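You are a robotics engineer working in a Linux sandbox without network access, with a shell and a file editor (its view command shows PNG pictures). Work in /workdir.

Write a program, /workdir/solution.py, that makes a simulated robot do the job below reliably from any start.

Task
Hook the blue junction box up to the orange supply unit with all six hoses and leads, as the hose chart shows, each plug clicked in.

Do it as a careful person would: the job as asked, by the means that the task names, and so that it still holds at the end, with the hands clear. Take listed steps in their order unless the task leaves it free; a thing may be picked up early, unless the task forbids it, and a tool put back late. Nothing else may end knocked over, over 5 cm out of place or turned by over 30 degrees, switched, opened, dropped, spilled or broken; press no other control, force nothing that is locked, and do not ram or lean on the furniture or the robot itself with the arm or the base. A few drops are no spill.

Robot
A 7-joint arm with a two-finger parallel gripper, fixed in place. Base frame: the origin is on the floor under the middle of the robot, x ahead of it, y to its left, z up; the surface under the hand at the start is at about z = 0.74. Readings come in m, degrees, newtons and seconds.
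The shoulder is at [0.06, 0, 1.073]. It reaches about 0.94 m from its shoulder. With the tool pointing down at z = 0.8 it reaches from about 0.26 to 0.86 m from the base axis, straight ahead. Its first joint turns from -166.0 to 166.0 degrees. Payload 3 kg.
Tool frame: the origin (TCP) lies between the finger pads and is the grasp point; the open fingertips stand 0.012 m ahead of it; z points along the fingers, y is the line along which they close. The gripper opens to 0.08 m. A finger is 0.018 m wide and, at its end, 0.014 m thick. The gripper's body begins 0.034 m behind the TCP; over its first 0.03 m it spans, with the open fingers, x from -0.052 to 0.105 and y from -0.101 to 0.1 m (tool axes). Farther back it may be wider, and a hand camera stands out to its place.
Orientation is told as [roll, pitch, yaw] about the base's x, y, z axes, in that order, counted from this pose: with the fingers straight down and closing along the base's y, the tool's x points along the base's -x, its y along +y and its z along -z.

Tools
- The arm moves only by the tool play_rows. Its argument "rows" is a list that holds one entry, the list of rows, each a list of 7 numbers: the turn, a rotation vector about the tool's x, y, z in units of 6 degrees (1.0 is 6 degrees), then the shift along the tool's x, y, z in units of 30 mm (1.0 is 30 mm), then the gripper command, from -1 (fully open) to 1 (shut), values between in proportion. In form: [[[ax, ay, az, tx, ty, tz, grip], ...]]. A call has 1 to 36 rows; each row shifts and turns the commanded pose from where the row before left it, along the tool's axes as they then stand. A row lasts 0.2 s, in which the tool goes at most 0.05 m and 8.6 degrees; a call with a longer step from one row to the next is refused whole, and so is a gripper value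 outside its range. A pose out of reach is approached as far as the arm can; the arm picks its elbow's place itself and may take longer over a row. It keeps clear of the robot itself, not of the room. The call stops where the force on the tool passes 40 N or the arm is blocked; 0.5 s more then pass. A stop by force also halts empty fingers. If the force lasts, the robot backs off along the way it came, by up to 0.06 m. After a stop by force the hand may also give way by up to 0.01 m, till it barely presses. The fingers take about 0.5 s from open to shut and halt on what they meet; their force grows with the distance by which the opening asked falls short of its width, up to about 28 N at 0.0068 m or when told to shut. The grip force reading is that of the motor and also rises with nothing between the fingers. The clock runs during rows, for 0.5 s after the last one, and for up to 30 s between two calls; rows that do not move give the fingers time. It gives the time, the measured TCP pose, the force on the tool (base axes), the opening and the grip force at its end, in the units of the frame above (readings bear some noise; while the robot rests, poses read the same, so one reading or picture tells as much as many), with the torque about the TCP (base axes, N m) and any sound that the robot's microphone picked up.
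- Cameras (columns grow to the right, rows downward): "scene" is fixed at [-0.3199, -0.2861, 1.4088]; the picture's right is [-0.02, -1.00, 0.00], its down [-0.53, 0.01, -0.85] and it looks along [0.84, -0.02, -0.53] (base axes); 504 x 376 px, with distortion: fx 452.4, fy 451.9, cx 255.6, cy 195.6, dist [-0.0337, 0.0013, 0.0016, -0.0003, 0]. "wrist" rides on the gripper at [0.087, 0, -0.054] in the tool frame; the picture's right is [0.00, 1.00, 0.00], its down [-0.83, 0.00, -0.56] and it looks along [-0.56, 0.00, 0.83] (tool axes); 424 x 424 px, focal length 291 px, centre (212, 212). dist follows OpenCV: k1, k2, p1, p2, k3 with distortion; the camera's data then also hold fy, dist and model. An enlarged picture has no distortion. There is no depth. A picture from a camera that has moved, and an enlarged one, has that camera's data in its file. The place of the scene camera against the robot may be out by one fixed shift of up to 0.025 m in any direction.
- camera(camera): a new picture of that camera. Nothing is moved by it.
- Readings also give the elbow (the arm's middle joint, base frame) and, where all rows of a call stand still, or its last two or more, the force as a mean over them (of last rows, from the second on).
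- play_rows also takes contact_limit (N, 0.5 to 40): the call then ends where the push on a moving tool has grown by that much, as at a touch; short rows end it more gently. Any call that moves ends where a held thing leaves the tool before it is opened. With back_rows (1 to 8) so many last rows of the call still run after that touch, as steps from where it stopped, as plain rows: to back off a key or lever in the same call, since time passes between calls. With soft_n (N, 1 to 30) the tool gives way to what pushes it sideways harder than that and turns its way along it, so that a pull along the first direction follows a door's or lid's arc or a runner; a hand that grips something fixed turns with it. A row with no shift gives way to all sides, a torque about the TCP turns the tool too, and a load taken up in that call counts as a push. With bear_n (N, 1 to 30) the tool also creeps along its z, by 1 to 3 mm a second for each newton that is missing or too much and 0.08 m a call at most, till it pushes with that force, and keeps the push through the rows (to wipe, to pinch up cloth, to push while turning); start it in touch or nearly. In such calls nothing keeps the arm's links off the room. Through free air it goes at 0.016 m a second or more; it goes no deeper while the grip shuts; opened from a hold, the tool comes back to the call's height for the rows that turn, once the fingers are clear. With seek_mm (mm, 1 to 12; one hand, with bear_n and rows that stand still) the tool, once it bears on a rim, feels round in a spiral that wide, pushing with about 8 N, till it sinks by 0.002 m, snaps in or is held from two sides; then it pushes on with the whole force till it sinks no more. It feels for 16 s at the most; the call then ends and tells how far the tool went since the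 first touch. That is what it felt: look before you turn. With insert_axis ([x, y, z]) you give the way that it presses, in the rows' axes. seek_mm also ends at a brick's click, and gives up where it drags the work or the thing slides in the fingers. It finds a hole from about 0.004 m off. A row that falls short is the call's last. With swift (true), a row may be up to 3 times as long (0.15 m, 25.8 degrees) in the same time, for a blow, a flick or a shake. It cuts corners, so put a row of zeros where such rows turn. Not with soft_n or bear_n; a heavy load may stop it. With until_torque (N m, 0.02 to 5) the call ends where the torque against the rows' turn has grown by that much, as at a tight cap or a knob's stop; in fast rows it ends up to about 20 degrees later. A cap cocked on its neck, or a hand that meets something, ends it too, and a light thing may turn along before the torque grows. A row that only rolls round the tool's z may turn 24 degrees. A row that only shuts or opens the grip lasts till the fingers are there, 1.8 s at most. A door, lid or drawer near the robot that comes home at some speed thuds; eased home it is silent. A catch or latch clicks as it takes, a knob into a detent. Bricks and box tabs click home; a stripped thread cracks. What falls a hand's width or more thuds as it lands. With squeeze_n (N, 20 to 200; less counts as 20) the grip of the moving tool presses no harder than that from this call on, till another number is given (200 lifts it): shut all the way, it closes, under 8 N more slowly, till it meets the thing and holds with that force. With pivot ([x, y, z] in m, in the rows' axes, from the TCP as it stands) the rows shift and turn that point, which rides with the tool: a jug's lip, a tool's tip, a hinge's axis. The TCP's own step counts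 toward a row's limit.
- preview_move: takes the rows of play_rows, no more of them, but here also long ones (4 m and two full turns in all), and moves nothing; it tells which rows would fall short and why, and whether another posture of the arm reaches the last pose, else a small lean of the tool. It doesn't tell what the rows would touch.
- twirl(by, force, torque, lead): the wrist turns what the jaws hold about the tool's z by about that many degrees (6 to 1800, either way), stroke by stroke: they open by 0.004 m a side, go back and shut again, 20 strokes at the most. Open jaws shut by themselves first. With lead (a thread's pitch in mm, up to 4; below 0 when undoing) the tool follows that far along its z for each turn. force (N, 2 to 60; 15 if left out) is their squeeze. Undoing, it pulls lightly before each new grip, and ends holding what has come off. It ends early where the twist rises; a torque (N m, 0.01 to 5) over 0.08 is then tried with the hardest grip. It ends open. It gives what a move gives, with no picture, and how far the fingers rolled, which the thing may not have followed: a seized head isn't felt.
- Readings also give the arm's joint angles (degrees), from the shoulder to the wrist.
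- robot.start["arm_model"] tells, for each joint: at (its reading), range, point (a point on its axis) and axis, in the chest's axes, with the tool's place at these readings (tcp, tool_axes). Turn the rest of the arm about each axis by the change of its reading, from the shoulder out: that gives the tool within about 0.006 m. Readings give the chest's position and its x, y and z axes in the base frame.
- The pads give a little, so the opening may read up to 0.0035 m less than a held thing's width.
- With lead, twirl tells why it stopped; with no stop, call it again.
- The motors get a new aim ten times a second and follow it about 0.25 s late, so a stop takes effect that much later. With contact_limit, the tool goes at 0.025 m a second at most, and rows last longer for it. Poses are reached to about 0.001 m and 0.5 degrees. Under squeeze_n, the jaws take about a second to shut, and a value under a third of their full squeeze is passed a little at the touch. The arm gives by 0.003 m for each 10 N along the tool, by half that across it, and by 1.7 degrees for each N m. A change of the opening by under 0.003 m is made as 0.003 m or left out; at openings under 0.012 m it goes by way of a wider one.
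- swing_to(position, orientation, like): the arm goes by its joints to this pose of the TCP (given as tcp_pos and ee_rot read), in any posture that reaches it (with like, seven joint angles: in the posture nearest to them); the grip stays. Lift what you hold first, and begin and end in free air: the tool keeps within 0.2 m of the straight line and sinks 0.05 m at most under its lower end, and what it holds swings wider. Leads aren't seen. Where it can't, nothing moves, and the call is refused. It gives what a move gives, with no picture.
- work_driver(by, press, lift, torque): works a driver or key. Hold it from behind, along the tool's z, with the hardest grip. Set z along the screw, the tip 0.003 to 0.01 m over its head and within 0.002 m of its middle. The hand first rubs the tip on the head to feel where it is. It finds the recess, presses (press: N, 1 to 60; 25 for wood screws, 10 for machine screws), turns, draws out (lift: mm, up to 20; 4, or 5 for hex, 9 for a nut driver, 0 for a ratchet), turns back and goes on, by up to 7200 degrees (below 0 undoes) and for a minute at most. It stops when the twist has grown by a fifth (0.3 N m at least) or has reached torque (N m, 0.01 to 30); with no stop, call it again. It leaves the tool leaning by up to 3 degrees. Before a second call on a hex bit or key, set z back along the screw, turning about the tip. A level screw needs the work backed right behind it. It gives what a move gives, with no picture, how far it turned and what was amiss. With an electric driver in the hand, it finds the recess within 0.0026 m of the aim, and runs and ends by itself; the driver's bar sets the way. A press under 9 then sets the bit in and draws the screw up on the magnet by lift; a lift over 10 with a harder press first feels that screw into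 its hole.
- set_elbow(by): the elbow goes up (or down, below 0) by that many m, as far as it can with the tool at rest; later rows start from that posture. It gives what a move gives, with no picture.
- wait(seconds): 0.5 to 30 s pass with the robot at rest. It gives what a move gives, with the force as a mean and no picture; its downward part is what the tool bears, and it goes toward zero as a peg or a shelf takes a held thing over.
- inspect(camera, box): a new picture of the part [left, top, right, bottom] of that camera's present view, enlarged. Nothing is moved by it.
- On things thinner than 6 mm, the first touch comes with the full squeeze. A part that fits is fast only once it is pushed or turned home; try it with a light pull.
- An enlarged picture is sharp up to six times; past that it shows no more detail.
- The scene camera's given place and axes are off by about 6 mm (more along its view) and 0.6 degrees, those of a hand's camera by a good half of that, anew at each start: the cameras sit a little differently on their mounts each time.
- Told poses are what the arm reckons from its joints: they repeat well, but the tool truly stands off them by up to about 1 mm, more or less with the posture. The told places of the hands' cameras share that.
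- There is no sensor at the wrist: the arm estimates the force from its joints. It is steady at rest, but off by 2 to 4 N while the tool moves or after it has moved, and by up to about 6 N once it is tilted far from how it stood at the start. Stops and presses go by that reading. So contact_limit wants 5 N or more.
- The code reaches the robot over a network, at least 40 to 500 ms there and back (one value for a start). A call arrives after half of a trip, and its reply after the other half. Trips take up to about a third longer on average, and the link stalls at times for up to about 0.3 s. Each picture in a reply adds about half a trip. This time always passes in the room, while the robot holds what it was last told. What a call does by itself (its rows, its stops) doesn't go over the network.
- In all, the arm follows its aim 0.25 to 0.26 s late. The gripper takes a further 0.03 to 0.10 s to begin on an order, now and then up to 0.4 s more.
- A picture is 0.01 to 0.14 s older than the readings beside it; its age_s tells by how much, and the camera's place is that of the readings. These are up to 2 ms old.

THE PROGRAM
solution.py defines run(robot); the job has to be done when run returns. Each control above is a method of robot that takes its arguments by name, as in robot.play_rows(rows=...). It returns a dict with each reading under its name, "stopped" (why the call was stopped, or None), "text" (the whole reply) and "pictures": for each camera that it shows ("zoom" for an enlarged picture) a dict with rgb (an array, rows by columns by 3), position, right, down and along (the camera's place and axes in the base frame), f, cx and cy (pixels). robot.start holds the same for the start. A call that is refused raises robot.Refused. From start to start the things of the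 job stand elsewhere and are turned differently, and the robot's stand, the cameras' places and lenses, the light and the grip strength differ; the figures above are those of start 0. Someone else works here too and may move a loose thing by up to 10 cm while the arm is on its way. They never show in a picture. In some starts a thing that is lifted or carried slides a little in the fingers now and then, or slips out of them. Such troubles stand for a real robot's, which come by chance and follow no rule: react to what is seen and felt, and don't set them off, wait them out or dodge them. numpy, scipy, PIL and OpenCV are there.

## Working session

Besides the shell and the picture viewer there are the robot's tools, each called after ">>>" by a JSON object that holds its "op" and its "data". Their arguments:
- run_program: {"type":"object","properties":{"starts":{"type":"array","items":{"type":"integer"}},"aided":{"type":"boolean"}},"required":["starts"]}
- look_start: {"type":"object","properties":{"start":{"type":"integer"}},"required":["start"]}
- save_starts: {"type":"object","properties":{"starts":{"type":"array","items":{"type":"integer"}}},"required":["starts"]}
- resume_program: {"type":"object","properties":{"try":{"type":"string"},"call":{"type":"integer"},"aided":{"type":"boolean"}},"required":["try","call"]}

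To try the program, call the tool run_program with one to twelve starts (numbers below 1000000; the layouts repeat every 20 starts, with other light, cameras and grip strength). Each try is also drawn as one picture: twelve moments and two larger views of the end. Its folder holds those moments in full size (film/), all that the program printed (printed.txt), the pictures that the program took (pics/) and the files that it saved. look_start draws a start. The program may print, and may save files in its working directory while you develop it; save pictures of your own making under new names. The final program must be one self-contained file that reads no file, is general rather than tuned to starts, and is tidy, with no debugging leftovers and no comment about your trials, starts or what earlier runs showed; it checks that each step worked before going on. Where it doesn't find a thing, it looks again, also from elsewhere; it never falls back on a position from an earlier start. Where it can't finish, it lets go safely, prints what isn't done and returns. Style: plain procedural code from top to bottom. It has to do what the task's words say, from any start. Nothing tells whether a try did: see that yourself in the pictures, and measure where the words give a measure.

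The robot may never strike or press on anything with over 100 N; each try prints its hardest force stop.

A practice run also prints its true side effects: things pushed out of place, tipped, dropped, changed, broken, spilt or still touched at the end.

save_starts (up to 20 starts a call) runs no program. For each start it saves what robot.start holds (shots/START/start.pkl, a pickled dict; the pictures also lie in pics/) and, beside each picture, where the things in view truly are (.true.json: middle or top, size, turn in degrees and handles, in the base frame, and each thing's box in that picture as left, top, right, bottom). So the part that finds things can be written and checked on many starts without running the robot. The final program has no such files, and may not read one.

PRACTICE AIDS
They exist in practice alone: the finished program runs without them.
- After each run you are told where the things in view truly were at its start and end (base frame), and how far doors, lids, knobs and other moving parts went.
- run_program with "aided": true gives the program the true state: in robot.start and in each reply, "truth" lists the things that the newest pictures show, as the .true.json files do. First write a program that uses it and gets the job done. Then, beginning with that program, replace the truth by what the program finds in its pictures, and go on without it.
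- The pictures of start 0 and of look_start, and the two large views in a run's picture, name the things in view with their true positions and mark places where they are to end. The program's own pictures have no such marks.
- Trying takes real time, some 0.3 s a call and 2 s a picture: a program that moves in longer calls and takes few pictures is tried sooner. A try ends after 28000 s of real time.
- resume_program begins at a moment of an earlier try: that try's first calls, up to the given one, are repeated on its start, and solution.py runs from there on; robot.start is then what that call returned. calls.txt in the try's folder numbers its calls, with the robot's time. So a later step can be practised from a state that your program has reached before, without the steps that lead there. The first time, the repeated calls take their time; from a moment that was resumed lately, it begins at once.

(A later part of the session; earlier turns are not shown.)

```bash
cd /workdir && cat p3_plan.py
```

```text
# ---------------------------------------------------------------- room for the hand

def hand_points(opening):
    """Points on the fingers and on the hand's body, in the tool frame."""
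    fingers = [(x, side * (opening / 2 + share * thickness), z)
               for side in (-1, 1) for share in (0, 0.5, 1) for x in (-0.009, 0, 0.009)
               for z, thickness in ((0.012, 0.014), (-0.004, 0.017), (-0.02, 0.026))]
    across = np.linspace(-0.101, 0.101, 19)
    body = [corners((-0.02, 0, 0.02), across, (-0.034,)), corners((-0.029, 0.029), across[::6], (-0.06, -0.095)),
            corners((-0.0525, -0.036), (-0.016, 0, 0.016), (-0.045,)), 0.05 * heading(np.arange(0, 360, 45)) - 0.17 * UP,
            corners((0.06, 0.08, 0.0996), (-0.014, 0, 0.014), (-0.0503,)), corners((0.114,), (-0.014, 0, 0.014), (-0.067,))]
    return np.array(fingers), np.concatenate(body)


def placed(points, p, axes):
    return p[..., None, :] + points @ np.swapaxes(axes, -1, -2)


def cells(points):
    index = np.clip(np.rint((points[..., :2] - MAP_CORNER) / CELL), 0, np.array(MAP_SHAPE) - 1).astype(int)
    return index[..., 0], index[..., 1]


def grown(heights, margin):
    return cv2.dilate(heights, disc(margin / CELL + 0.01))


def height_map(points, radius):
    heights = np.zeros(MAP_SHAPE, np.float32)
    np.maximum.at(heights, cells(points), points[:, 2] + radius)
    return grown(heights, radius)


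def plug_map(colour, pose):
    size = PLUGS[colour]
    body = plug_point(pose, np.arange(0.7 * size["radius"], size["body"] - 0.7 * size["radius"], CELL))
    return np.maximum(height_map(body, size["radius"]),
                      height_map(plug_point(pose, np.arange(0.004 - size["pin"], size["end"], CELL)), 0.005))


def fixed_map(state):
    """The heights of the boxes and of the plugs that are in."""
    heights = np.zeros(MAP_SHAPE, np.float32)
    for name, box in BOXES.items():
        for spans in (FOOT, box["spans"]):
            part = box_part(state, name, *spans)
            cv2.fillConvexPoly(heights, cv2.convexHull(np.column_stack(cells(part)[::-1]).astype(np.int32)), spans[2][1])
    for name, colour in state["seated"]:
        heights = np.maximum(heights, plug_map(colour, port_pose(state, name, colour)))
    return grown(heights, 0.002)


def obstacles(state, scene, colours=COLOURS):
    """Height maps for the fingers and for the hand's body, which may press on a raised hose a little.
    They hold what is fixed and the hoses of `colours`, and come with growing margins."""
    firm, soft = fixed_map(state), np.zeros(MAP_SHAPE, np.float32)
    for colour in colours:
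        soft = np.maximum(soft, height_map(scene["points"][colour], PLUGS[colour]["hose"]))
    for plug in scene["plugs"]:
        if plug["colour"] in colours:
            firm = np.maximum(firm, plug_map(plug["colour"], plug["pose"]))
    yielded = np.minimum(soft, np.maximum(0.012, soft - 0.02))
    return [[grown(np.maximum(firm, hoses), margin) for hoses in (soft, yielded)] for margin in MARGINS]


def all_but(colour):
    return [other for other in COLOURS if other != colour]


def overlap(heights, points):
    return np.max(heights[cells(points)] - points[..., 2], -1)


def room(state, maps, p, axes, opening):
    """How freely the hand fits at tool poses: from 0 to 1 as the margins allow, -1 if it clashes or can't reach."""
    parts = [placed(points, p, axes) for points in hand_points(opening)]
    depths = np.array([np.maximum(*map(overlap, layers, parts)) for layers in maps])
    reached = (stretch(state, p, axes) < 0.70) & (abs(wrist_twist(state, p, yaw_of(axes[..., 1]) - 90)) < 158)
    return np.where((depths[0] < 0.002) & reached, np.clip(1 - depths / 0.004, 0, 1).mean(0), -1)


def between_fingers(heights, p, axes, opening):
    """How far something in the map stands up between the fingertips."""
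    return overlap(heights, placed(corners((-0.009, 0, 0.009), np.linspace(-0.5, 0.5, 11) * opening, (0.012,)), p, axes))


# ---------------------------------------------------------------- planning

def plug_grip(colour, pose):
    """The hand's lean against the plug and its distance behind the collar: the camera has to stay
    above the table now, and the hand's front off the panel later."""
    tilt = np.minimum(PLUGS[colour]["tilt"], 26 - pose[..., 4])
    front = 0.0525 * np.cos(np.radians(tilt)) - 0.045 * np.sin(np.radians(tilt))
    return tilt, np.maximum(PLUGS[colour]["hold"], front + 0.004)


def holding(colour, pose, floor):
    """The tool pose that holds a plug at `pose`, with the fingertips no lower than `floor`."""
    yaw, pitch, (tilt, hold) = pose[..., 3], pose[..., 4], plug_grip(colour, pose)
    p = pose[..., :3] - hold[..., None] * heading(yaw, pitch) + PLUGS[colour]["rise"] * heading(yaw, pitch + 90)
    p[..., 2] = np.maximum(p[..., 2], tip_depth(tilt + pitch) + floor)
    return p, hand_axes(yaw, tilt + pitch)


def tip_depth(tilt):
    return 0.012 * np.cos(np.radians(tilt)) + 0.009 * abs(np.sin(np.radians(tilt)))


def grasp_room(state, maps, colour, pose, opening, floor):
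    """Like `room`, for taking plugs by the body and turning them the short way to face the panel."""
    p, axes = holding(colour, pose, floor)
    short_way = abs(wrist_twist(state, p, 0) - wrap(pose[..., 3])) < 158
    on_body = plug_grip(colour, pose)[1] < PLUGS[colour]["body"] + 0.001
    return np.where(short_way & on_body, room(state, maps, p, axes, opening), -1)


def plan_grasp(state, scene, plug):
    """The best opening and fingertip height for taking a plug by its body, or None if there is no room."""
    colour, pose = plug["colour"], plug["pose"]
    if plug["hidden"]:
        return None
    maps = obstacles(state, dict(scene, plugs=[other for other in scene["plugs"] if other is not plug]))
    others = obstacles(state, scene, all_but(colour))[0][0]
    options = []
    for opening, floor in itertools.product(2 * PLUGS[colour]["radius"] + np.array([0.005, 0.008, 0.012]), (DEEP, SHALLOW)):
        free = grasp_room(state, maps, colour, pose, opening, floor)
        if free >= 0 and between_fingers(others, *holding(colour, pose, floor), opening) < 0.002:
            options.append((free + 20 * opening - 0.45 * (floor == SHALLOW), opening, floor))
    return max(options)[1:] if options else None


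def plan_pinches(state, scene, plug, first, last, spread):
    """Ways to take a plug's hose between the fingertips, from `first` to `last` cm behind the collar and the
    best first; `spread` shuffles them. The hand may stand askew to the hose, to come closer to the panels."""
    colour, hose, size = plug["colour"], plug["hose"], PLUGS[plug["colour"]]
    maps = obstacles(state, scene)
    own = height_map(plug_point(plug["pose"], np.arange(0, size["body"] - 0.004, CELL)), 0.004)
    others = np.maximum(obstacles(state, scene, all_but(colour))[0][0], own)
    steps, flips, tilts, depths = corners(range(first, min(len(hose) - 1, last + 1)), (0, 180), (8, 16, 25), (0.0053, 0.003)).reshape(-1, 4).T
    steps = steps.astype(int)
    p = hose[steps] * [1, 1, 0] + np.outer(np.maximum(hose[steps, 2] - depths, 0.0007) + tip_depth(tilts), UP)
    pinches = []
    for skew, berth in itertools.product((0, 20, -20, 35, -35, 48, -48, 58, -58, 65, -65), (0.004, 0.007)):
        opening = min(0.08, 2 * (size["hose"] + berth + 0.009 * abs(np.sin(np.radians(skew)))) / np.cos(np.radians(skew)))
        yaws = yaw_of(hose[steps - 1] - hose[steps + 1]) + skew + flips
        axes = hand_axes(yaws, tilts)
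        barred = (abs(skew) > 35) & (steps > 14) & (p[:, 0] < -0.1) | ~on_table(p)
        free = np.where(barred | (between_fingers(others, p, axes, opening) > 0.001), -1, room(state, maps, p, axes, opening))
        cost = (0.15 * (steps - first) + 0.006 * abs(skew) + 0.01 * tilts + 0.001 * flips - free - 60 * berth - 150 * depths
                + 0.8 + spread * state["dice"].random(len(steps)))
        pinches += [dict(cost=cost[k], step=steps[k], p=p[k], yaw=yaws[k], skew=skew, tilt=tilts[k], flip=flips[k], opening=opening)
                    for k in np.flatnonzero(free >= 0)]
    return sorted(pinches, key=lambda pinch: pinch["cost"])


def bend_length(start, start_way, end, end_way):
    """About how much hose it takes to leave `start` and arrive at `end` in the given directions."""
    chord = end - start
    bends = [np.arccos(np.clip(np.sum(unit(chord) * way, -1), -1, 1)) for way in (start_way, end_way)]
    return np.linalg.norm(chord, axis=-1) + sum(0.06 * (bend - np.sin(bend)) for bend in bends)


def slack(state, colour, point, way, behind):
    """The hose to spare if its point `behind` the loose collar were at `point`, leaving along `way`."""
    end = PLUGS[colour]["end"]
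    for name in BOXES:
        if (name, colour) in state["seated"]:
            port = port_pose(state, name, colour)
            return HOSE_LENGTH + end - behind - bend_length(point, way, plug_point(port, end), heading(port[3]))
    return np.full(np.shape(point)[:-1], HOSE_LENGTH)


def cramped(state, colours, poses, margin):
    """How far plugs would have to move out to lie a margin clear of the arcs in which these hoses hang."""
    points = poses[..., None, :3] - np.array([[0.02], [0.06]]) * heading(poses[..., None, 3])
    depth = 0.06
    for colour in colours:
        left, right = (port_pose(state, name, colour)[1] for name in BOXES)
        aside = np.clip((2 * abs(points[..., 1] - (left + right) / 2) - 2 * margin) / (left - right), 0, 1)
        depth = np.maximum(depth, 0.055 + 0.76 * (HOSE_LENGTH + 0.012 - left + right) * (1 - aside ** 2.5) ** 0.4)
    return np.maximum(points[..., 0] + depth + margin, 0).max(-1)


def covered(state, scene, plug):
    """From 0 to 1: how near to a plug another loose hose lies across its own."""
    hose = plug["hose"][:30]
    others = np.concatenate([scene["points"][colour] for colour in all_but(plug["colour"])
                             if open_ports(state, colour)] + [np.zeros((0, 4))])
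    over = (cdist(hose[:, :2], others[:, :2]) < 0.006) & (others[:, 2] > hose[:, 2:] + 0.003)
    return np.max((over.sum(1) >= 3) * np.linspace(1, 0.3, 30)[:len(hose)])


def plan_place(state, scene, plug, pinch, arcs, spread):
    """Where to lay a pinched hose so that its plug can be taken by the body and lies clear of the arcs
    of some hoses: (cost, tool pose), or None. The hose is springy: it wants to point away from the
    part that stays on the table, and keeps only about half of any other turn."""
    def plug_poses(points, turns):
        front = points + np.linalg.norm(ahead) * heading(yaw_of(ahead) + turns)
        return np.column_stack([front[:, :2], np.full(len(turns), size["radius"]), plug["pose"][3] + turns, 0 * turns])

    colour, size, hose, step = plug["colour"], PLUGS[plug["colour"]], plug["hose"] * [1, 1, 0], pinch["step"]
    ahead, way = hose[0] - hose[step], pinch["yaw"] - pinch["skew"] - pinch["flip"]
    anchor = hose[min(step + 26, len(hose) - 1)] + 0.01 * max(step + 27 - len(hose), 0) * unit(hose[-1] - hose[-4])
    x, y, twist = corners(np.arange(-0.2, 0.121, 0.006), np.arange(-0.18, 0.181, 0.015), np.arange(-45, 46, 15)).T
    points, distance = hose[step] + np.column_stack([x, y, 0 * x]), np.hypot(x, y)
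    swing = 1.3 * wrap(yaw_of(points - anchor) - yaw_of(hose[step] - anchor))
    pushed = np.linalg.norm(hose[step] - anchor) - np.linalg.norm(points - anchor, axis=1)
    laid, sprung = plug_poses(points, swing + twist), plug_poses(points, swing + twist / 2)
    p = points + (tip_depth(pinch["tilt"]) + 0.002) * UP
    axes = hand_axes(way + swing + twist + pinch["flip"], pinch["tilt"])

    maps, fixed = obstacles(state, scene, all_but(colour)), obstacles(state, scene, [])
    line = laid[:, None, :3] - np.arange(-size["pin"], size["end"] + 0.04, 0.007)[:, None] * heading(laid[:, 3])[:, None]
    under = maps[3][0][cells(line)]
    body = under[:, :int((size["pin"] + size["body"]) / 0.007) + 1].max(1)
    cost = (4 * distance + np.maximum(25 * pushed, -7 * pushed) + 0.0015 * step * abs(twist) + 0.005 * abs(swing)
            + 0.3 * under.any(1) + 0.5 * (under.max(1) > 0.016) + 0.7 * (body > 0) + 2 * (body > 0.016)
            + 80 * cramped(state, arcs, sprung, 0.035) + 15 * cramped(state, arcs, sprung, 0.06)
            + 20 * np.maximum(-0.28 - laid[:, 0], 0) + 10 * np.maximum(-0.2 - laid[:, 0], 0)
            + spread * state["dice"].random(len(x)))
    turned = wrist_twist(state, p, yaw_of(axes[:, :, 1]) - 90) - wrist_twist(state, pinch["p"], pinch["yaw"])
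    keep = np.flatnonzero(on_table(line, 0.025).all(1) & (body < 0.1) & (abs(turned) < 150) & (distance > 0.02 + 0.03 * spread)
                          & (slack(state, colour, points, -heading(way + swing + twist), 0.01 * step + plug["hidden"]) > 0))
    keep = keep[room(state, fixed[::3], p[keep], axes[keep], 0.02) > 0.9]
    if not len(keep):
        return None
    for poses in (laid[keep], sprung[keep]):
        poses[:, 2] += 0.004 * (body[keep] > 0)
        free = np.array([grasp_room(state, maps, colour, poses, 2 * size["radius"] + 0.006, floor) for floor in (DEEP, SHALLOW)])
        cost[keep] += 2 - np.max((free >= 0) * (1 + free) * [[1], [0.7]], 0)
    best = keep[cost[keep].argmin()]
    return cost[best], (p[best], axes[best]), laid[best]


def plan_pull(state, scene, plug, pinch, spread):
    """Where to draw a hose that is pinched far from its plug: (cost, tool pose), or None. Drawing it
    outwards turns the plug's tail from the panel, and drawing it along itself trails the plug after it."""
    hose, step, way = plug["hose"] * [1, 1, 0], pinch["step"], pinch["yaw"] - pinch["skew"] - pinch["flip"]
    outwards = np.clip(-0.22 - hose[step, 0], -0.1, 0.0)
    along = min(0.09 - 0.6 * abs(outwards) + 0.04 * spread, max(0.48 - abs(hose[-1, 1]), 0.02))
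    wanted = [outwards, 0, 0] + along * unit(hose[step] - hose[0])
    offsets = corners(np.arange(-0.12, 0.061, 0.01), np.arange(-0.12, 0.121, 0.01), (0,))
    points = hose[step] + offsets
    p = points + (tip_depth(pinch["tilt"]) + 0.008) * UP
    axes = hand_axes(np.full(len(p), pinch["yaw"] - pinch["skew"] / 2), pinch["tilt"])
    cost = 20 * np.linalg.norm(offsets - wanted, axis=1) + spread * state["dice"].random(len(p))
    cost -= 0.3 * room(state, obstacles(state, scene, all_but(plug["colour"])), p, axes, 0.02)
    keep = np.flatnonzero(on_table(points, 0.08) & (room(state, obstacles(state, scene, []), p, axes, 0.02) > 0.9)
                          & (slack(state, plug["colour"], points, -heading(way), 0.01 * step + plug["hidden"]) > 0)
                          & (np.linalg.norm(offsets, axis=1) > 0.025))
    if not len(keep):
        return None
    best = keep[cost[keep].argmin()]
    return cost[best], (p[best], axes[best]), None


def plan_rake(state, scene, plug, spread):
    """Where to set one open finger down between the panel and the hose: (cost, tool pose), or None."""
    fixed, others = obstacles(state, scene, []), obstacles(state, scene, all_but(plug["colour"]))
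    options = []
    for (k, point), side in itertools.product(enumerate(plug["hose"]), (-1, 1)):
        axes = hand_axes(side * 15, 27)
        edge = axes @ [0.009, -side * 0.044, 0.012]
        p = np.array([-RAKE_BERTH, point[1] - edge[1], 0.001 - edge[2]])
        hooked = p[0] + edge[0] - point[0] - 0.007 * (k < 5)
        if k > 1 and point[0] > -0.06 and room(state, fixed[:1], p - [0.004, 0, 0], axes, 0.08) >= 0:
            p[0] -= max(hooked - 0.014, 0)
            free = room(state, others, p - [0.004, 0, 0], axes, 0.08) >= 0
            options.append((0.04 * k + 150 * max(0.008 - hooked, 0) + 2 * (not free) + spread * state["dice"].random(), (p, axes)))
    return min(options, key=lambda option: option[0]) if options else None


def plan_clearing(state, scene, plug, arcs):
    """The best way to move a plug towards a better place: (cost, pinch, tool pose), or None. The pinch
    is None for a rake. The more often the plug was tried, the more is left to chance."""
    spread = min(0.3 * state["tries"][plug["end"]], 1.2)
    nearest = int(PLUGS[plug["colour"]]["end"] * 100) + 2
    plans = []
    for first, last in ((nearest, 14), (15, 34)):
        pinches = plan_pinches(state, scene, plug, first, last, spread)
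        for flip in (0, 180):
            for pinch in [pinch for pinch in pinches if pinch["flip"] == flip][:1]:
                place = (plan_place(state, scene, plug, pinch, arcs, spread) if first == nearest
                         else plan_pull(state, scene, plug, pinch, spread))
                if place:
                    cost = 0.1 * (pinch["cost"] + place[0]) if first == nearest else 1 + 0.3 * (pinch["cost"] + place[0])
                    plans.append((cost, pinch, *place[1:]))
    hook = plan_rake(state, scene, plug, spread)
    plans += [(1.6 + 0.5 * hook[0], None, hook[1], None)] if hook else []
    NOTE("plans", *plug["end"], *["%s:%.2f" % (plan[1]["step"] if plan[1] else "rake", plan[0]) for plan in plans])
    return min(plans, key=lambda plan: plan[0] + 2 * max(spread - 0.5, 0) * state["dice"].random(), default=None)


def hanging(state):
    return [colour for colour in COLOURS if not open_ports(state, colour)]


def order_of_hoses(state, scene):
    """The colours that are still to do, in order: a hose that is begun, then those that hang
    close to the panels, and among equals the one that lies nearest or on top."""
    def cost(colour):
        plugs = [plug for plug in scene["plugs"] if plug["colour"] == colour]
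        nearness = max(np.clip(plug["hose"][4, 0] + 0.15, 0, 0.15) for plug in plugs)
        return (10 * len(open_ports(state, colour)) + RANK[colour] - 10 * nearness
                + sum(0.6 * covered(state, scene, plug) + 0.5 * max(state["tries"][plug["end"]] - 4, 0) for plug in plugs))

    return sorted({plug["colour"]: None for plug in scene["plugs"]}, key=cost)


def order_of_ends(state, scene, colour):
    """A hose's loose plugs in order. The first should not leave much hose to bow out against
    the others, nor drag the second in among the hoses that already hang."""
    def cost(plug, other):
        port = port_pose(state, *plug["end"])
        end, hose = PLUGS[colour]["end"], other["hose"]
        spare = HOSE_LENGTH - bend_length(plug_point(other["pose"], end), -heading(other["pose"][3]), plug_point(port, end), heading(port[3]))
        dragged = int(np.clip(-100 * spare, 0, len(hose) - 4))
        then = np.append(hose[dragged], yaw_of(hose[dragged] - hose[dragged + 3]))
        return (3 * max(spare - 0.03, 0) + 20 * cramped(state, hanging(state), then, 0.05) * bool(hanging(state))
                + 0.1 * (plan_grasp(state, scene, plug) is None) + 0.1 * covered(state, scene, plug)
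                + 0.2 * max(state["tries"][plug["end"]] - 2, 0))

    plugs = [plug for plug in scene["plugs"] if plug["colour"] == colour]
    return plugs[::-1] if len(plugs) == 2 and cost(*plugs) > cost(*plugs[::-1]) else plugs
```

```bash
cd /workdir && cat p4_act.py p9_dev.py
```

```text
# ---------------------------------------------------------------- looking over the table

def open_ports(state, colour):
    return [name for name in BOXES if (name, colour) not in state["seated"]]


def settled(scene, colour, pose):
    """A plug that nothing holds up lies level on the table."""
    size = PLUGS[colour]
    line = plug_point(pose, np.arange(-size["pin"], size["end"] + 0.03, 0.004))
    height = plug_point(pose, 0.03)[2] - size["radius"]
    others = np.concatenate([scene["points"][other] for other in all_but(colour)])
    alone = not np.any(cdist(others[:, :2], line[:, :2]) < 0.006)
    if alone and height < 0.004 and abs(pose[4]) < 9 or height < 0.001:
        return np.array([pose[0], pose[1], size["radius"], pose[3], 0])
    return pose


def loose_plugs(state, views, colour, points):
    """The loose plugs of one hose. For one that doesn't show, the farthest point to which the hose can
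    be followed stands in; `hidden` tells how much of the hose is then not seen."""
    names, fixed = open_ports(state, colour), fixed_map(state)
    poses = [pose for match, pose in find_plugs(views, colour, points) if match > 0.62 and fixed[cells(pose)] < 0.1][:len(names)]
    points[points[:, 2] < 0.007, 2] = PLUGS[colour]["hose"]
    plugs = [dict(pose=pose, hose=trace_hose(points, colour, pose), hidden=0) for pose in poses]
    poses += [port_pose(state, name, colour) for name in BOXES if name not in names]
    if len(poses) == 1:
        hose = trace_hose(points, colour, poses[0])[::-1]
        if len(hose) > 20:
            pose = np.append(hose[0, :2], [PLUGS[colour]["radius"], yaw_of(hose[0] - hose[3]), 0])
            plugs.append(dict(pose=pose, hose=hose, hidden=0.64 - 0.01 * len(hose)))
    plugs.sort(key=lambda plug: -plug["pose"][1])
    return [dict(plug, colour=colour, end=(names[k if len(plugs) == len(names) else int(plug["pose"][1] < 0)], colour))
            for k, plug in enumerate(plugs)]


def read_table(state, views):
    """The hoses and the loose plugs that the views show."""
    clouds = {colour: hose_points(state, views, colour) for colour in COLOURS}
    plugs = [plug for colour in COLOURS for plug in loose_plugs(state, views, colour, clouds[colour])]
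    known = [(plug["colour"], plug["pose"]) for plug in plugs if not plug["hidden"]]
    for colour, pose in known + [(colour, port_pose(state, name, colour)) for name, colour in state["seated"]]:
        size = PLUGS[colour]
        line = plug_point(pose, np.arange(-size["pin"], size["end"] - 0.004, CELL))
        for other in {colour, "black", "white", "yellow"}:
            apart = cdist(clouds[other][:, :3] * [1, 1, 0.3], line * [1, 1, 0.3]).min(1)
            clouds[other] = clouds[other][apart > size["radius"] + 0.001]
    scene = dict(points=clouds, plugs=plugs)
    for plug in plugs:
        plug["pose"] = settled(scene, plug["colour"], plug["pose"])
    return scene


def survey(state):
    """Looks over the table, and again from farther out to the sides if a plug doesn't show."""
    rise(state)
    set_grip(state, 0.08)
    views = []
    for columns in ((0.27, 0.0, -0.27), (0.46, -0.46)):
        views += [with_classes(state, picture) for picture in survey_pictures(state, columns)]
        scene = read_table(state, views)
        if sum(not plug["hidden"] for plug in scene["plugs"]) + len(state["seated"]) == len(ENDS):
            break
    return scene


def enlarged_view(state, target):
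    """An enlarged view of a place from where the hand camera is."""
    view = dict(as_view(state, state["sample"], state["mount"]), **hand_camera(state, *tool_pose(state)))
    middle = np.clip(project(view, target), 52, len(view["rgb"]) - 52).round().astype(int)
    reply = state["robot"].inspect(camera="wrist", box=np.append(middle - 52, middle + 52).tolist())
    return as_view(state, reply["pictures"]["zoom"], state["mount"])


def plug_depths(state, name):
    """For each plug that was put into this box: how far it stands out from its seat, or None if it is gone."""
    ports = {colour: port_pose(state, name, colour) for colour in COLOURS if (name, colour) in state["seated"]}
    views, middle = {colour: [] for colour in ports}, np.append(state["boxes"][name][:2], PORT_HEIGHT)
    for offset in ([-0.08, 0.06, 0.28], [-0.16, -0.06, 0.28]) if ports else ():
        travel(state, look_pose(state, middle + offset, middle - [0.03, 0, 0]))
        for colour, port in ports.items():
            views[colour].append(sharpened(enlarged_view(state, plug_point(port, 0.02)), port, 0.0005))
    depths, trials = {}, np.arange(-0.002, 0.018, 0.00025)
    for colour, port in ports.items():
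        matches = [edge_match(views[colour], colour, np.append(plug_point(port, out), port[3:])) for out in trials]
        depths[colour] = trials[np.argmax(matches)] if max(matches) > 0.2 else None
        NOTE("depth", name, colour, trials[np.argmax(matches)] * 1000, max(matches), np.median(matches))
    return depths


def look_closely(state, plug):
    """Measures a plug's pose in enlarged views from three sides. False if it doesn't show clearly where it was."""
    target = plug_point(plug["pose"], 0.02)
    above = np.array([min(target[0], -0.06), target[1], 0.335])
    eyes = [above - [0, 0.17 * np.sign(above[1]), 0], above + [0.15 if above[0] < -0.21 else -0.16, 0, 0], above]
    views = []
    for eye in eyes:
        travel(state, look_pose(state, eye, target))
        views.append(enlarged_view(state, target))
    pose, match = refine_plug(views, plug["colour"], plug["pose"])
    NOTE("close", pose, match, "change", (pose - plug["pose"]) * [1000, 1000, 1000, 1, 1])
    if match < 0.4 or np.linalg.norm(plug_point(pose, 0.02) - target) > 0.01:
        return False
    height = plug_point(pose, 0.025)[2] - PLUGS[plug["colour"]]["radius"] + 0.0006
    plug["pose"] = pose - [0, 0, height * (height < 0.002), 0, 0]
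    return True


# ---------------------------------------------------------------- handling

def shifted(pose, x=0.0, y=0.0, z=0.0):
    return pose[0] + [x, y, z], pose[1]


def facing(axes):
    """The level direction in which the fingers lean."""
    return unit(np.cross(axes[:, 1], UP))


def rise(state):
    p, axes = tool_pose(state)
    if p[2] < TRAVEL_HEIGHT - 0.01:
        move(state, (np.array([p[0] - 0.015 * (p[0] > -0.13), p[1], TRAVEL_HEIGHT]), axes))


def carry(state, goal, reach, height, **options):
    """Lifts what the hand holds, which juts out by `reach`, and takes it to above the goal,
    drawing back from the boxes and their plugs as far as need be."""
    start, fixed = tool_pose(state), grown(fixed_map(state), 0.008)
    lifted, above = [shifted(pose, z=max(height - pose[0][2], 0)) for pose in (start, goal)]
    path = poses_between(state, start, lifted, 0.03) + poses_between(state, lifted, above, 0.02)
    for k, (p, axes) in enumerate(path):
        held = p + np.outer(np.linspace(0, reach, 8), facing(axes)) - min(0.025, p[2] - 0.001) * UP
        points = np.concatenate([placed(np.concatenate(hand_points(0.02)), p, axes), held])
        backs = np.arange(0, 0.2, 0.004)
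        clear = overlap(fixed, points - np.outer(backs, [1, 0, 0])[:, None]) < 0.002
        path[k] = shifted((p, axes), x=-backs[clear.argmax()])
    return move(state, *path, **options)


def lower(state, pose):
    """Lowers the hand gently onto a pose and returns how far above it the hand came to rest."""
    if move(state, shifted(pose, z=0.022), step=0.025, rest=1):
        move(state, pose, step=0.004, contact_limit=8)
    return tool_pose(state)[0][2] - pose[0][2]


def reach_down(state, pose, opening):
    """Brings the opened hand down onto a pose from above and returns how far above it the hand came to rest."""
    for _ in range(2):
        rise(state)
        if not travel(state, shifted(pose, x=-0.004, z=max(TRAVEL_HEIGHT - pose[0][2], 0.03))):
            break
        set_grip(state, opening)
        if move(state, shifted(pose, x=-0.004, z=0.06)):
            lower(state, pose)
        NOTE("down", (tool_pose(state)[0] - pose[0]) * 1000, state["reply"]["contact_force"], state["reply"]["finger_gap"])
        if not fell_short(state):
            return tool_pose(state)[0][2] - pose[0][2]
        withdraw(state)
        unwind(state)
    return np.inf


def withdraw(state):
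    """Draws the fingers up from among the hoses. If one hangs on them, the hand gives way to it and tries again."""
    for opening in (0.08, 0.02, 0.08):
        p, axes = tool_pose(state)
        back = p - 0.03 * axes[:, 2]
        move(state, (back, axes), (np.array([*back[:2], max(back[2], TRAVEL_HEIGHT)]), axes), step=0.02, contact_limit=7)
        if not state["reply"]["stopped"]:
            return
        pull = unit(state["reply"]["contact_force"] @ state["frame"] * [1, 1, 0] - 0.1 * facing(axes))
        p, axes = tool_pose(state)
        NOTE("HOOKED", p, state["reply"]["contact_force"])
        move(state, shifted((p, axes), *0.03 * pull[:2], -min(0.04, p[2] / 2)), step=0.01, contact_limit=12)
        set_grip(state, opening)


def let_go(state):
    set_grip(state, min(state["reply"]["finger_gap"] + 0.014, 0.08))
    withdraw(state)


def seat(state, pose):
    """Pushes the held plug into its port, where the tool would be at `pose`. True if it clicked home."""
    def short():
        return (pose[0] - tool_pose(state)[0]) @ inward

    inward = facing(pose[1])
    state["heard"] = ""
    move(state, (pose[0] + 0.004 * inward, pose[1]), step=0.002, contact_limit=8)
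    NOTE("touch", short(), state["reply"]["contact_force"], state["reply"]["finger_gap"], state["heard"])
    for again in (False, True):
        if "snap" not in state["heard"] and (again or short() > LATCH_REACH):
            play(state, [[0.0] * 6 + [state["grip"]]] * 10, bear_n=26, seek_mm=7, insert_axis=(pose[1].T @ inward).tolist())
            NOTE("seek", (tool_pose(state)[0] - pose[0]) * 1000, state["reply"]["contact_force"], state["heard"])
        if "snap" not in state["heard"] and short() < LATCH_REACH:
            move(state, (tool_pose(state)[0] + (short() + 0.010) * inward, pose[1]), step=0.0012, contact_limit=26)
            NOTE("push", (tool_pose(state)[0] - pose[0]) * 1000, state["reply"]["contact_force"], state["heard"])
    push = -(state["reply"]["contact_force"] @ state["frame"] @ inward)
    if push > 6:
        move(state, shifted(tool_pose(state), x=-0.0003 * push))
    return "snap" in state["heard"]


def leave_port(state):
    set_grip(state, state["reply"]["finger_gap"] + 0.014)
    p, axes = tool_pose(state)
    move(state, (p - 0.04 * axes[:, 2], axes), step=0.02)
    rise(state)


def press_home(state, name, colour, out):
    """Takes a plug that stands out of its port and pushes it in."""
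    port = port_pose(state, name, colour)
    pose = holding(colour, port, 0)
    if reach_down(state, shifted(pose, x=-out), 2 * PLUGS[colour]["radius"] + 0.012) > 0.004:
        return withdraw(state)
    set_grip(state, 0)
    seat(state, pose)
    leave_port(state)


def connect(state, plug, opening, floor):
    """Takes a plug by its body and clicks it into its port."""
    colour, size = plug["colour"], PLUGS[plug["colour"]]
    tilt, hold = plug_grip(colour, plug["pose"])
    grasp = holding(colour, plug["pose"], floor)
    tips = grasp[0][2] - tip_depth(tilt + plug["pose"][4]) + reach_down(state, grasp, opening)
    if tips > plug_point(plug["pose"], hold)[2] - 0.0003:
        withdraw(state)
        return False
    offset = turn("zy", [-plug["pose"][3], plug["pose"][4]]) @ (tool_pose(state)[0] - plug["pose"][:3])
    gap = set_grip(state, 0)
    NOTE("grasp", gap, opening, tilt, hold, floor, offset * 1000)
    if abs(gap - 2 * size["radius"] + 0.002) > 0.003:
        let_go(state)
        return False
    port = port_pose(state, *plug["end"])
    for roll in (0, 5, -5, 10, -10, 15, -15):
        rolled = turn("xz", [roll, port[3]])
        pose = port[:3] + rolled @ (offset * [1, 0, 1]), rolled @ hand_axes(0, tilt)
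        if stretch(state, *pose) < 0.70:
            break
    before = shifted(pose, x=-size["pin"] - 0.010)
    if (carry(state, before, hold + size["pin"], CARRY_HEIGHT) and move(state, before, step=0.015, rest=1)
            and move(state, before, rest=1) and state["reply"]["finger_gap"] > size["radius"] and seat(state, pose)):
        state["seated"].add(plug["end"])
        leave_port(state)
        return True
    if state["reply"]["finger_gap"] > 0.003:
        move(state, shifted(tool_pose(state), x=-0.025), step=0.01)
        carry(state, grasp, hold + size["pin"], CARRY_HEIGHT)
        lower(state, grasp)
    let_go(state)
    return False


def shift_hose(state, plug, pinch, goal):
    """Pinches a hose and lays it down at the goal, or back where it was if it doesn't follow freely."""
    start, size = (pinch["p"], hand_axes(pinch["yaw"], pinch["tilt"])), PLUGS[plug["colour"]]
    if reach_down(state, start, pinch["opening"]) > 0.0035:
        return withdraw(state)
    gap = set_grip(state, 0)
    NOTE("pinch", gap)
    if 0.002 < gap < 2 * size["hose"] + 0.002:
        reach = (0.01 * pinch["step"] + size["pin"]) * np.cos(np.radians(pinch["flip"])) * (pinch["step"] <= 12)
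        height = PINCH_HEIGHT if pinch["step"] <= 10 or state["seated"] else 0.06
        if not carry(state, goal, reach, height, contact_limit=10) and state["reply"]["finger_gap"] > 0.002:
            NOTE("SNAG", tool_pose(state)[0], state["reply"]["contact_force"], state["reply"]["stopped"])
            goal = start
            carry(state, goal, reach, height, contact_limit=20)
        if state["reply"]["finger_gap"] > 0.002:
            lower(state, goal)
    let_go(state)


def rake(state, pose):
    """Draws a hose away from the panel with one finger."""
    if reach_down(state, pose, 0.08) < 0.025:
        move(state, shifted(tool_pose(state), x=-0.05), step=0.004, contact_limit=15)
        NOTE("raked", state["reply"]["contact_force"])
        move(state, shifted(tool_pose(state), x=0.005))
    withdraw(state)


def clear_one(state, scene, plugs, arcs, handicap):
    """Moves the one of these plugs that is easiest to move towards a better place. False if no way is seen."""
    plans = [(plan_clearing(state, scene, plug, arcs), plug) for plug in plugs]
    plans = [(plan[0] + handicap(plug), plug, *plan[1:]) for plan, plug in plans if plan]
    if plans:
        cost, plug, pinch, goal, laid = min(plans, key=lambda plan: plan[0])
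        state["tries"][plug["end"]] += 1
        state["balked"].discard(plug["end"])
        NOTE("rake" if not pinch else "pull" if laid is None else "shift", plug["colour"], plug["pose"], pinch, "to", goal[0], laid, show=(pinch, goal, laid))
        if pinch:
            shift_hose(state, plug, pinch, goal)
        else:
            rake(state, goal)
    return bool(plans)


# ---------------------------------------------------------------- the job

def make_way(state, scene, colour):
    """Moves a plug that would be shut in once this hose hangs, or might be pushed off the table.
    False if there is none to move."""
    def in_danger(plug):
        return (cramped(state, TIGHT if plug["colour"] == colour else arcs, plug["pose"], 0.022) > 0
                or not on_table(plug["hose"][:6], 0.021).all())

    def handicap(plug):
        return covered(state, scene, plug) + 3 * plug["hose"][4, 0] + 0.3 * (plug["colour"] == colour) + 0.3 * state["tries"][plug["end"]]

    arcs = TIGHT + [colour] + hanging(state)
    plugs = [plug for plug in scene["plugs"] if state["tries"][plug["end"]] < 4 and in_danger(plug)]
    return any(plug["colour"] != colour for plug in plugs) and clear_one(state, scene, plugs, arcs, handicap)


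def take_step(state, scene):
    """Connects a plug, or moves one so that a plug can be connected. False if there is no way to do either."""
    for colour in order_of_hoses(state, scene):
        NOTE("hose", colour, *["%s%s:%.1f" % (plug["colour"][:3], plug["end"][0][0], covered(state, scene, plug)) for plug in scene["plugs"] if covered(state, scene, plug)])
        if make_way(state, scene, colour):
            return True
        for plug in order_of_ends(state, scene, colour):
            if plug["end"] not in state["balked"] and plan_grasp(state, scene, plug):
                NOTE("target", *plug["end"], plug["pose"])
                if not look_closely(state, plug):
                    state["tries"][plug["end"]] += 1
                    if state["tries"][plug["end"]] % 2 == 0:
                        state["balked"].add(plug["end"])
                    return True
                grasp = plan_grasp(state, scene, plug)
                if grasp:
                    NOTE("connect", colour, show=(None, holding(colour, plug["pose"], grasp[1]), None))
                    if not connect(state, plug, *grasp):
                        NOTE("FAILED")
                        state["balked"].add(plug["end"])
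                    return True
            if clear_one(state, scene, [plug], hanging(state), lambda plug: 0):
                return True
            NOTE("NO WAY", *plug["end"])
    return False


def check_ports(state):
    """Looks at the plugs that were put in, presses home those that stand out and writes off those that are gone."""
    state["popped"] = False
    rise(state)
    set_grip(state, 0.08)
    for name in BOXES:
        for last in (False, False, True):
            amiss = {colour: out for colour, out in plug_depths(state, name).items() if out is None or out > 0.0019}
            for colour, out in amiss.items():
                NOTE("POPPED", name, colour, out)
                if out is None or last:
                    state["seated"].remove((name, colour))
                else:
                    press_home(state, name, colour, out)
            if all(out is None for out in amiss.values()):
                break


def connect_all(state):
    idle = 0
    for _ in range(MAX_STEPS):
        scene = survey(state)
        SCENE(state, scene)
        idle = 0 if take_step(state, scene) else idle + 1
        if idle:
            state["balked"].clear()
            state["tries"].update(ENDS)
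        if idle or state["popped"] or len(state["seated"]) == len(ENDS):
            check_ports(state)
        if idle > 3 or len(state["seated"]) == len(ENDS):
            return


def run(robot):
    state = new_state(robot)
    try:
        if find_boxes(state):
            connect_all(state)
        else:
            print("The two boxes were not found.")
    except robot.Refused as refusal:
        print("The robot refused a move:", refusal)
        let_go(state)
    unwind(state)
    missing = [f"{colour} plug at the {name} box" for name, colour in ENDS if (name, colour) not in state["seated"]]
    print("Not connected: " + ", ".join(missing) if missing else "All six hoses are connected at both ends.")


import pickle, os, time
np.set_printoptions(precision=3, suppress=True, linewidth=200)
def say(*a):
    with open('notes.txt','a') as f: print(*a,file=f)
PAL = np.array([[0,200,0],[0,0,255],[255,255,255],[200,0,200],[255,80,0],[0,220,255]], float)
DEV = dict(n=0, step=0, log=[], c=Counter())
def top_px(p): return np.stack([(0.55-p[...,1])*1000, (0.03-p[...,0])*1000], -1)
def draw_plug_top(im, c, pose, col):
    z=PLUGS[c]; l=heading(pose[3]+90)*z['radius']; a,b=plug_point(pose,0.0),plug_point(pose,z['body'])
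    cv2.polylines(im,[top_px(np.array([a+l,b+l,b-l,a-l,plug_point(pose,-z['pin'])])).astype(np.int32)],True,col,1)
def SCENE(state, scene):
    DEV['step'] += 1; DEV['state'] = state
    im=np.full((400,1100,3),70,np.uint8)
    for x in (0,-0.35): cv2.line(im,(0,int((0.03-x)*1000)),(5000,int((0.03-x)*1000)),(0,0,0),1)
    for k,c in enumerate(COLOURS):
        for p in scene['points'][c]: cv2.circle(im,tuple(top_px(p).astype(int).tolist()),1,tuple(PAL[k]),-1)
    for p in scene['plugs']: draw_plug_top(im,p['colour'],p['pose'],tuple(PAL[COLOURS.index(p['colour'])]))
    for n,c in state['seated']: draw_plug_top(im,c,port_pose(state,n,c),tuple(PAL[COLOURS.index(c)]))
    cv2.putText(im,str(DEV['step']),(3,22),0,0.8,(255,255,0),2)
    DEV['im']=im; cv2.imwrite('top%02d.png'%DEV['step'],im)
    pickle.dump(dict(state={k:v for k,v in state.items() if k not in ('robot','sample')},scene={k:v for k,v in scene.items() if k!='views'},n=DEV['n']),open('scene%02d.pkl'%DEV['step'],'wb'))
    say('--- step',DEV['step'],'call',DEV['n'],'t',state['reply']['time_s'],'plugs',sum(not p['hidden'] for p in scene['plugs']),'seated',len(state['seated']))
def NOTE(*a, show=None):
    def f(v):
        if isinstance(v,dict): return ' '.join('%s=%s'%(k,f(x)) for k,x in v.items())
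        return '%.4g'%v if isinstance(v,(float,np.floating)) else str(v)
    say(' ',' '.join(map(f,a))); DEV['c'][a[0]]+=1
    if show:
        im=DEV['im']; pinch,goal,target=show
        for pose,g,col in ([((pinch['p'],hand_axes(pinch['yaw'],pinch['tilt'])),pinch['opening'],(255,255,0))] if pinch else [])+[(goal,0.08 if a[0]=='rake' else 0.02,(120,200,255))]:
            for pts in hand_points(g):
                for p in placed(pts,*pose): cv2.circle(im,tuple(top_px(p).astype(int).tolist()),1,col,-1)
        if target is not None: draw_plug_top(im,a[1],target,(120,200,255))
        cv2.putText(im,'%s %s'%a[:2],(50,22),0,0.7,(255,255,0),2); cv2.imwrite('top%02d.png'%DEV['step'],im)
class Logged:
    def __init__(s,r): s.r=r; s.start=r.start; s.Refused=r.Refused; DEV['log'].append(('start',{},r.start))
    def __getattr__(s,name):
        def call(**k):
            DEV['n']+=1
            try: out=getattr(s.r,name)(**k)
            except s.Refused as e:
                say('  REFUSED',DEV['n'],name,e); DEV['log'].append((name,k,str(e))); raise
            DEV['log'].append((name,k,out))
            if out.get('stopped') and not any(w in str(out['stopped']) for w in ('as was asked','it sank','snap')): say('  STOP',DEV['n'],name,out['stopped'][:80],out.get('contact_force'))
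            if out.get('heard') and out['heard']!='snap': say('  HEARD',DEV['n'],out['heard'])
            return out
        return call
_run=run
def run(robot):
    t=time.time()
    try: _run(Logged(robot))
    finally:
        say('--- step',DEV['step'],'call',DEV['n'],'t',DEV['state']['reply']['time_s'],'plugs',12-len(DEV['state']['seated']),'seated',len(DEV['state']['seated']))
        pickle.dump(DEV['log'],open('log.pkl','wb')); print('real',int(time.time()-t),'steps',DEV['step'],{k:v for k,v in DEV['c'].items() if k in ('shift','pull','rake','FAILED','NO WAY','HOOKED','SNAG','UNWIND')})
```

```bash
cd /workdir; cat res.py; cat sm.sh; cat ed1.py; ls; which pyflakes flake8 black pycodestyle; python3 -c "import pyflakes" 
```

```text
# res.py RUN STEP BODYFILE : solution.py = sol.py + state of that step + body (defines go(state))
import sys,pickle,base64
run,step,body=sys.argv[1:4]
d=pickle.load(open(f'runs/{run}/scene{int(step):02d}.pkl','rb')); st=d['state']; st.pop('reply'); st.setdefault('popped',False)
L=pickle.load(open(f'runs/{run}/log.pkl','rb')); pic=dict(L[0][2]['pictures']['wrist']); pic['rgb']=None; st['sample']=pic
open('solution.py','w').write(open('sol.py').read()+'\n'+open(body).read()+f'''
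import base64
def _run(robot):
    state=pickle.loads(base64.b64decode({base64.b64encode(pickle.dumps(st))!r}))
    state['sample']['rgb']=np.zeros((424,424,3),np.uint8)
    state.update(robot=robot,reply=robot.start); DEV['state']=state
    state['grip']=float(np.clip(1-robot.start['finger_gap']/0.04,-1,1))
    go(state)
''')
print('call',d['n'])
#!/bin/bash
# sm.sh NNN : one line of actions per start
for r in $(ls -d runs/$1_* | sort -V); do echo -n "${r#runs/} "; awk '
/^--- step/{n=$3; t=$7; pl=$9; se=$11; if(pl+se<12) printf "(%d?)",12-pl-se}
$1=="connect"{printf " %d:%s",n,toupper(substr($2,1,3))}
$1=="shift"{printf " %d:s-%s",n,substr($2,1,3)}
$1=="pull"{printf " %d:p-%s",n,substr($2,1,3)}
$1=="rake"{printf " %d:r-%s",n,substr($2,1,3)}
$1=="FAILED"||$1=="HOOKED"||$1=="SNAG"||$1=="STOP"||$1=="REFUSED"{printf "!%s",$1}
$1=="HEARD"{printf "!%s",$3}
$1=="NO"{printf "!NOWAY"}
$1=="UNWIND"||$1=="LOST"||$1=="POPPED"{printf "!%s",$1}
END{printf " => %d seated, %d steps, t=%d\n",se,n,t}' $r/notes.txt; done
import re
def sub(f, a, b, n=1):
    s=open(f).read(); assert s.count(a)>=1, (f,a)
    if n==1: assert s.count(a)==1, (f,a,s.count(a))
    open(f,'w').write(s.replace(a,b))
def block(f, start, stop, new):
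    s=open(f).read(); i=s.index(start); j=s.index(stop,i+1) if stop else len(s)
    open(f,'w').write(s[:i]+new+s[j:])
base.py
build.sh
c.sh
c1.py
calls.py
devlib.py
dv.py
e1.py
e1s.sh
e2.py
ed1.py
ed2.py
edge.py
geo.py
j1.py
j2.py
k1.py
k2.py
k3.py
k4.py
k5.py
k6.py
lib0.py
mont.py
nt.sh
old
p1_base.py
p2_see.py
p3_plan.py
p4_act.py
p9_dev.py
pics
pk.py
res.py
runs
shots
sm.sh
sol.py
solution.py
st1.py
st2.py
start0
sv.py
sv2.py
t1.py
tops.sh
v
why.py
x1.py
x2.py
x3.py
z1.py
z2.py
z3.pywhich: no pyflakes in (/usr/local/sbin:/usr/local/bin:/usr/sbin:/usr/bin:/sbin:/bin)
which: no flake8 in (/usr/local/sbin:/usr/local/bin:/usr/sbin:/usr/bin:/sbin:/bin)
which: no black in (/usr/local/sbin:/usr/local/bin:/usr/sbin:/usr/bin:/sbin:/bin)
which: no pycodestyle in (/usr/local/sbin:/usr/local/bin:/usr/sbin:/usr/bin:/sbin:/bin)
Traceback (most recent call last):
  File "<string>", line 1, in <module>
    import pyflakes
ModuleNotFoundError: No module named 'pyflakes'
```

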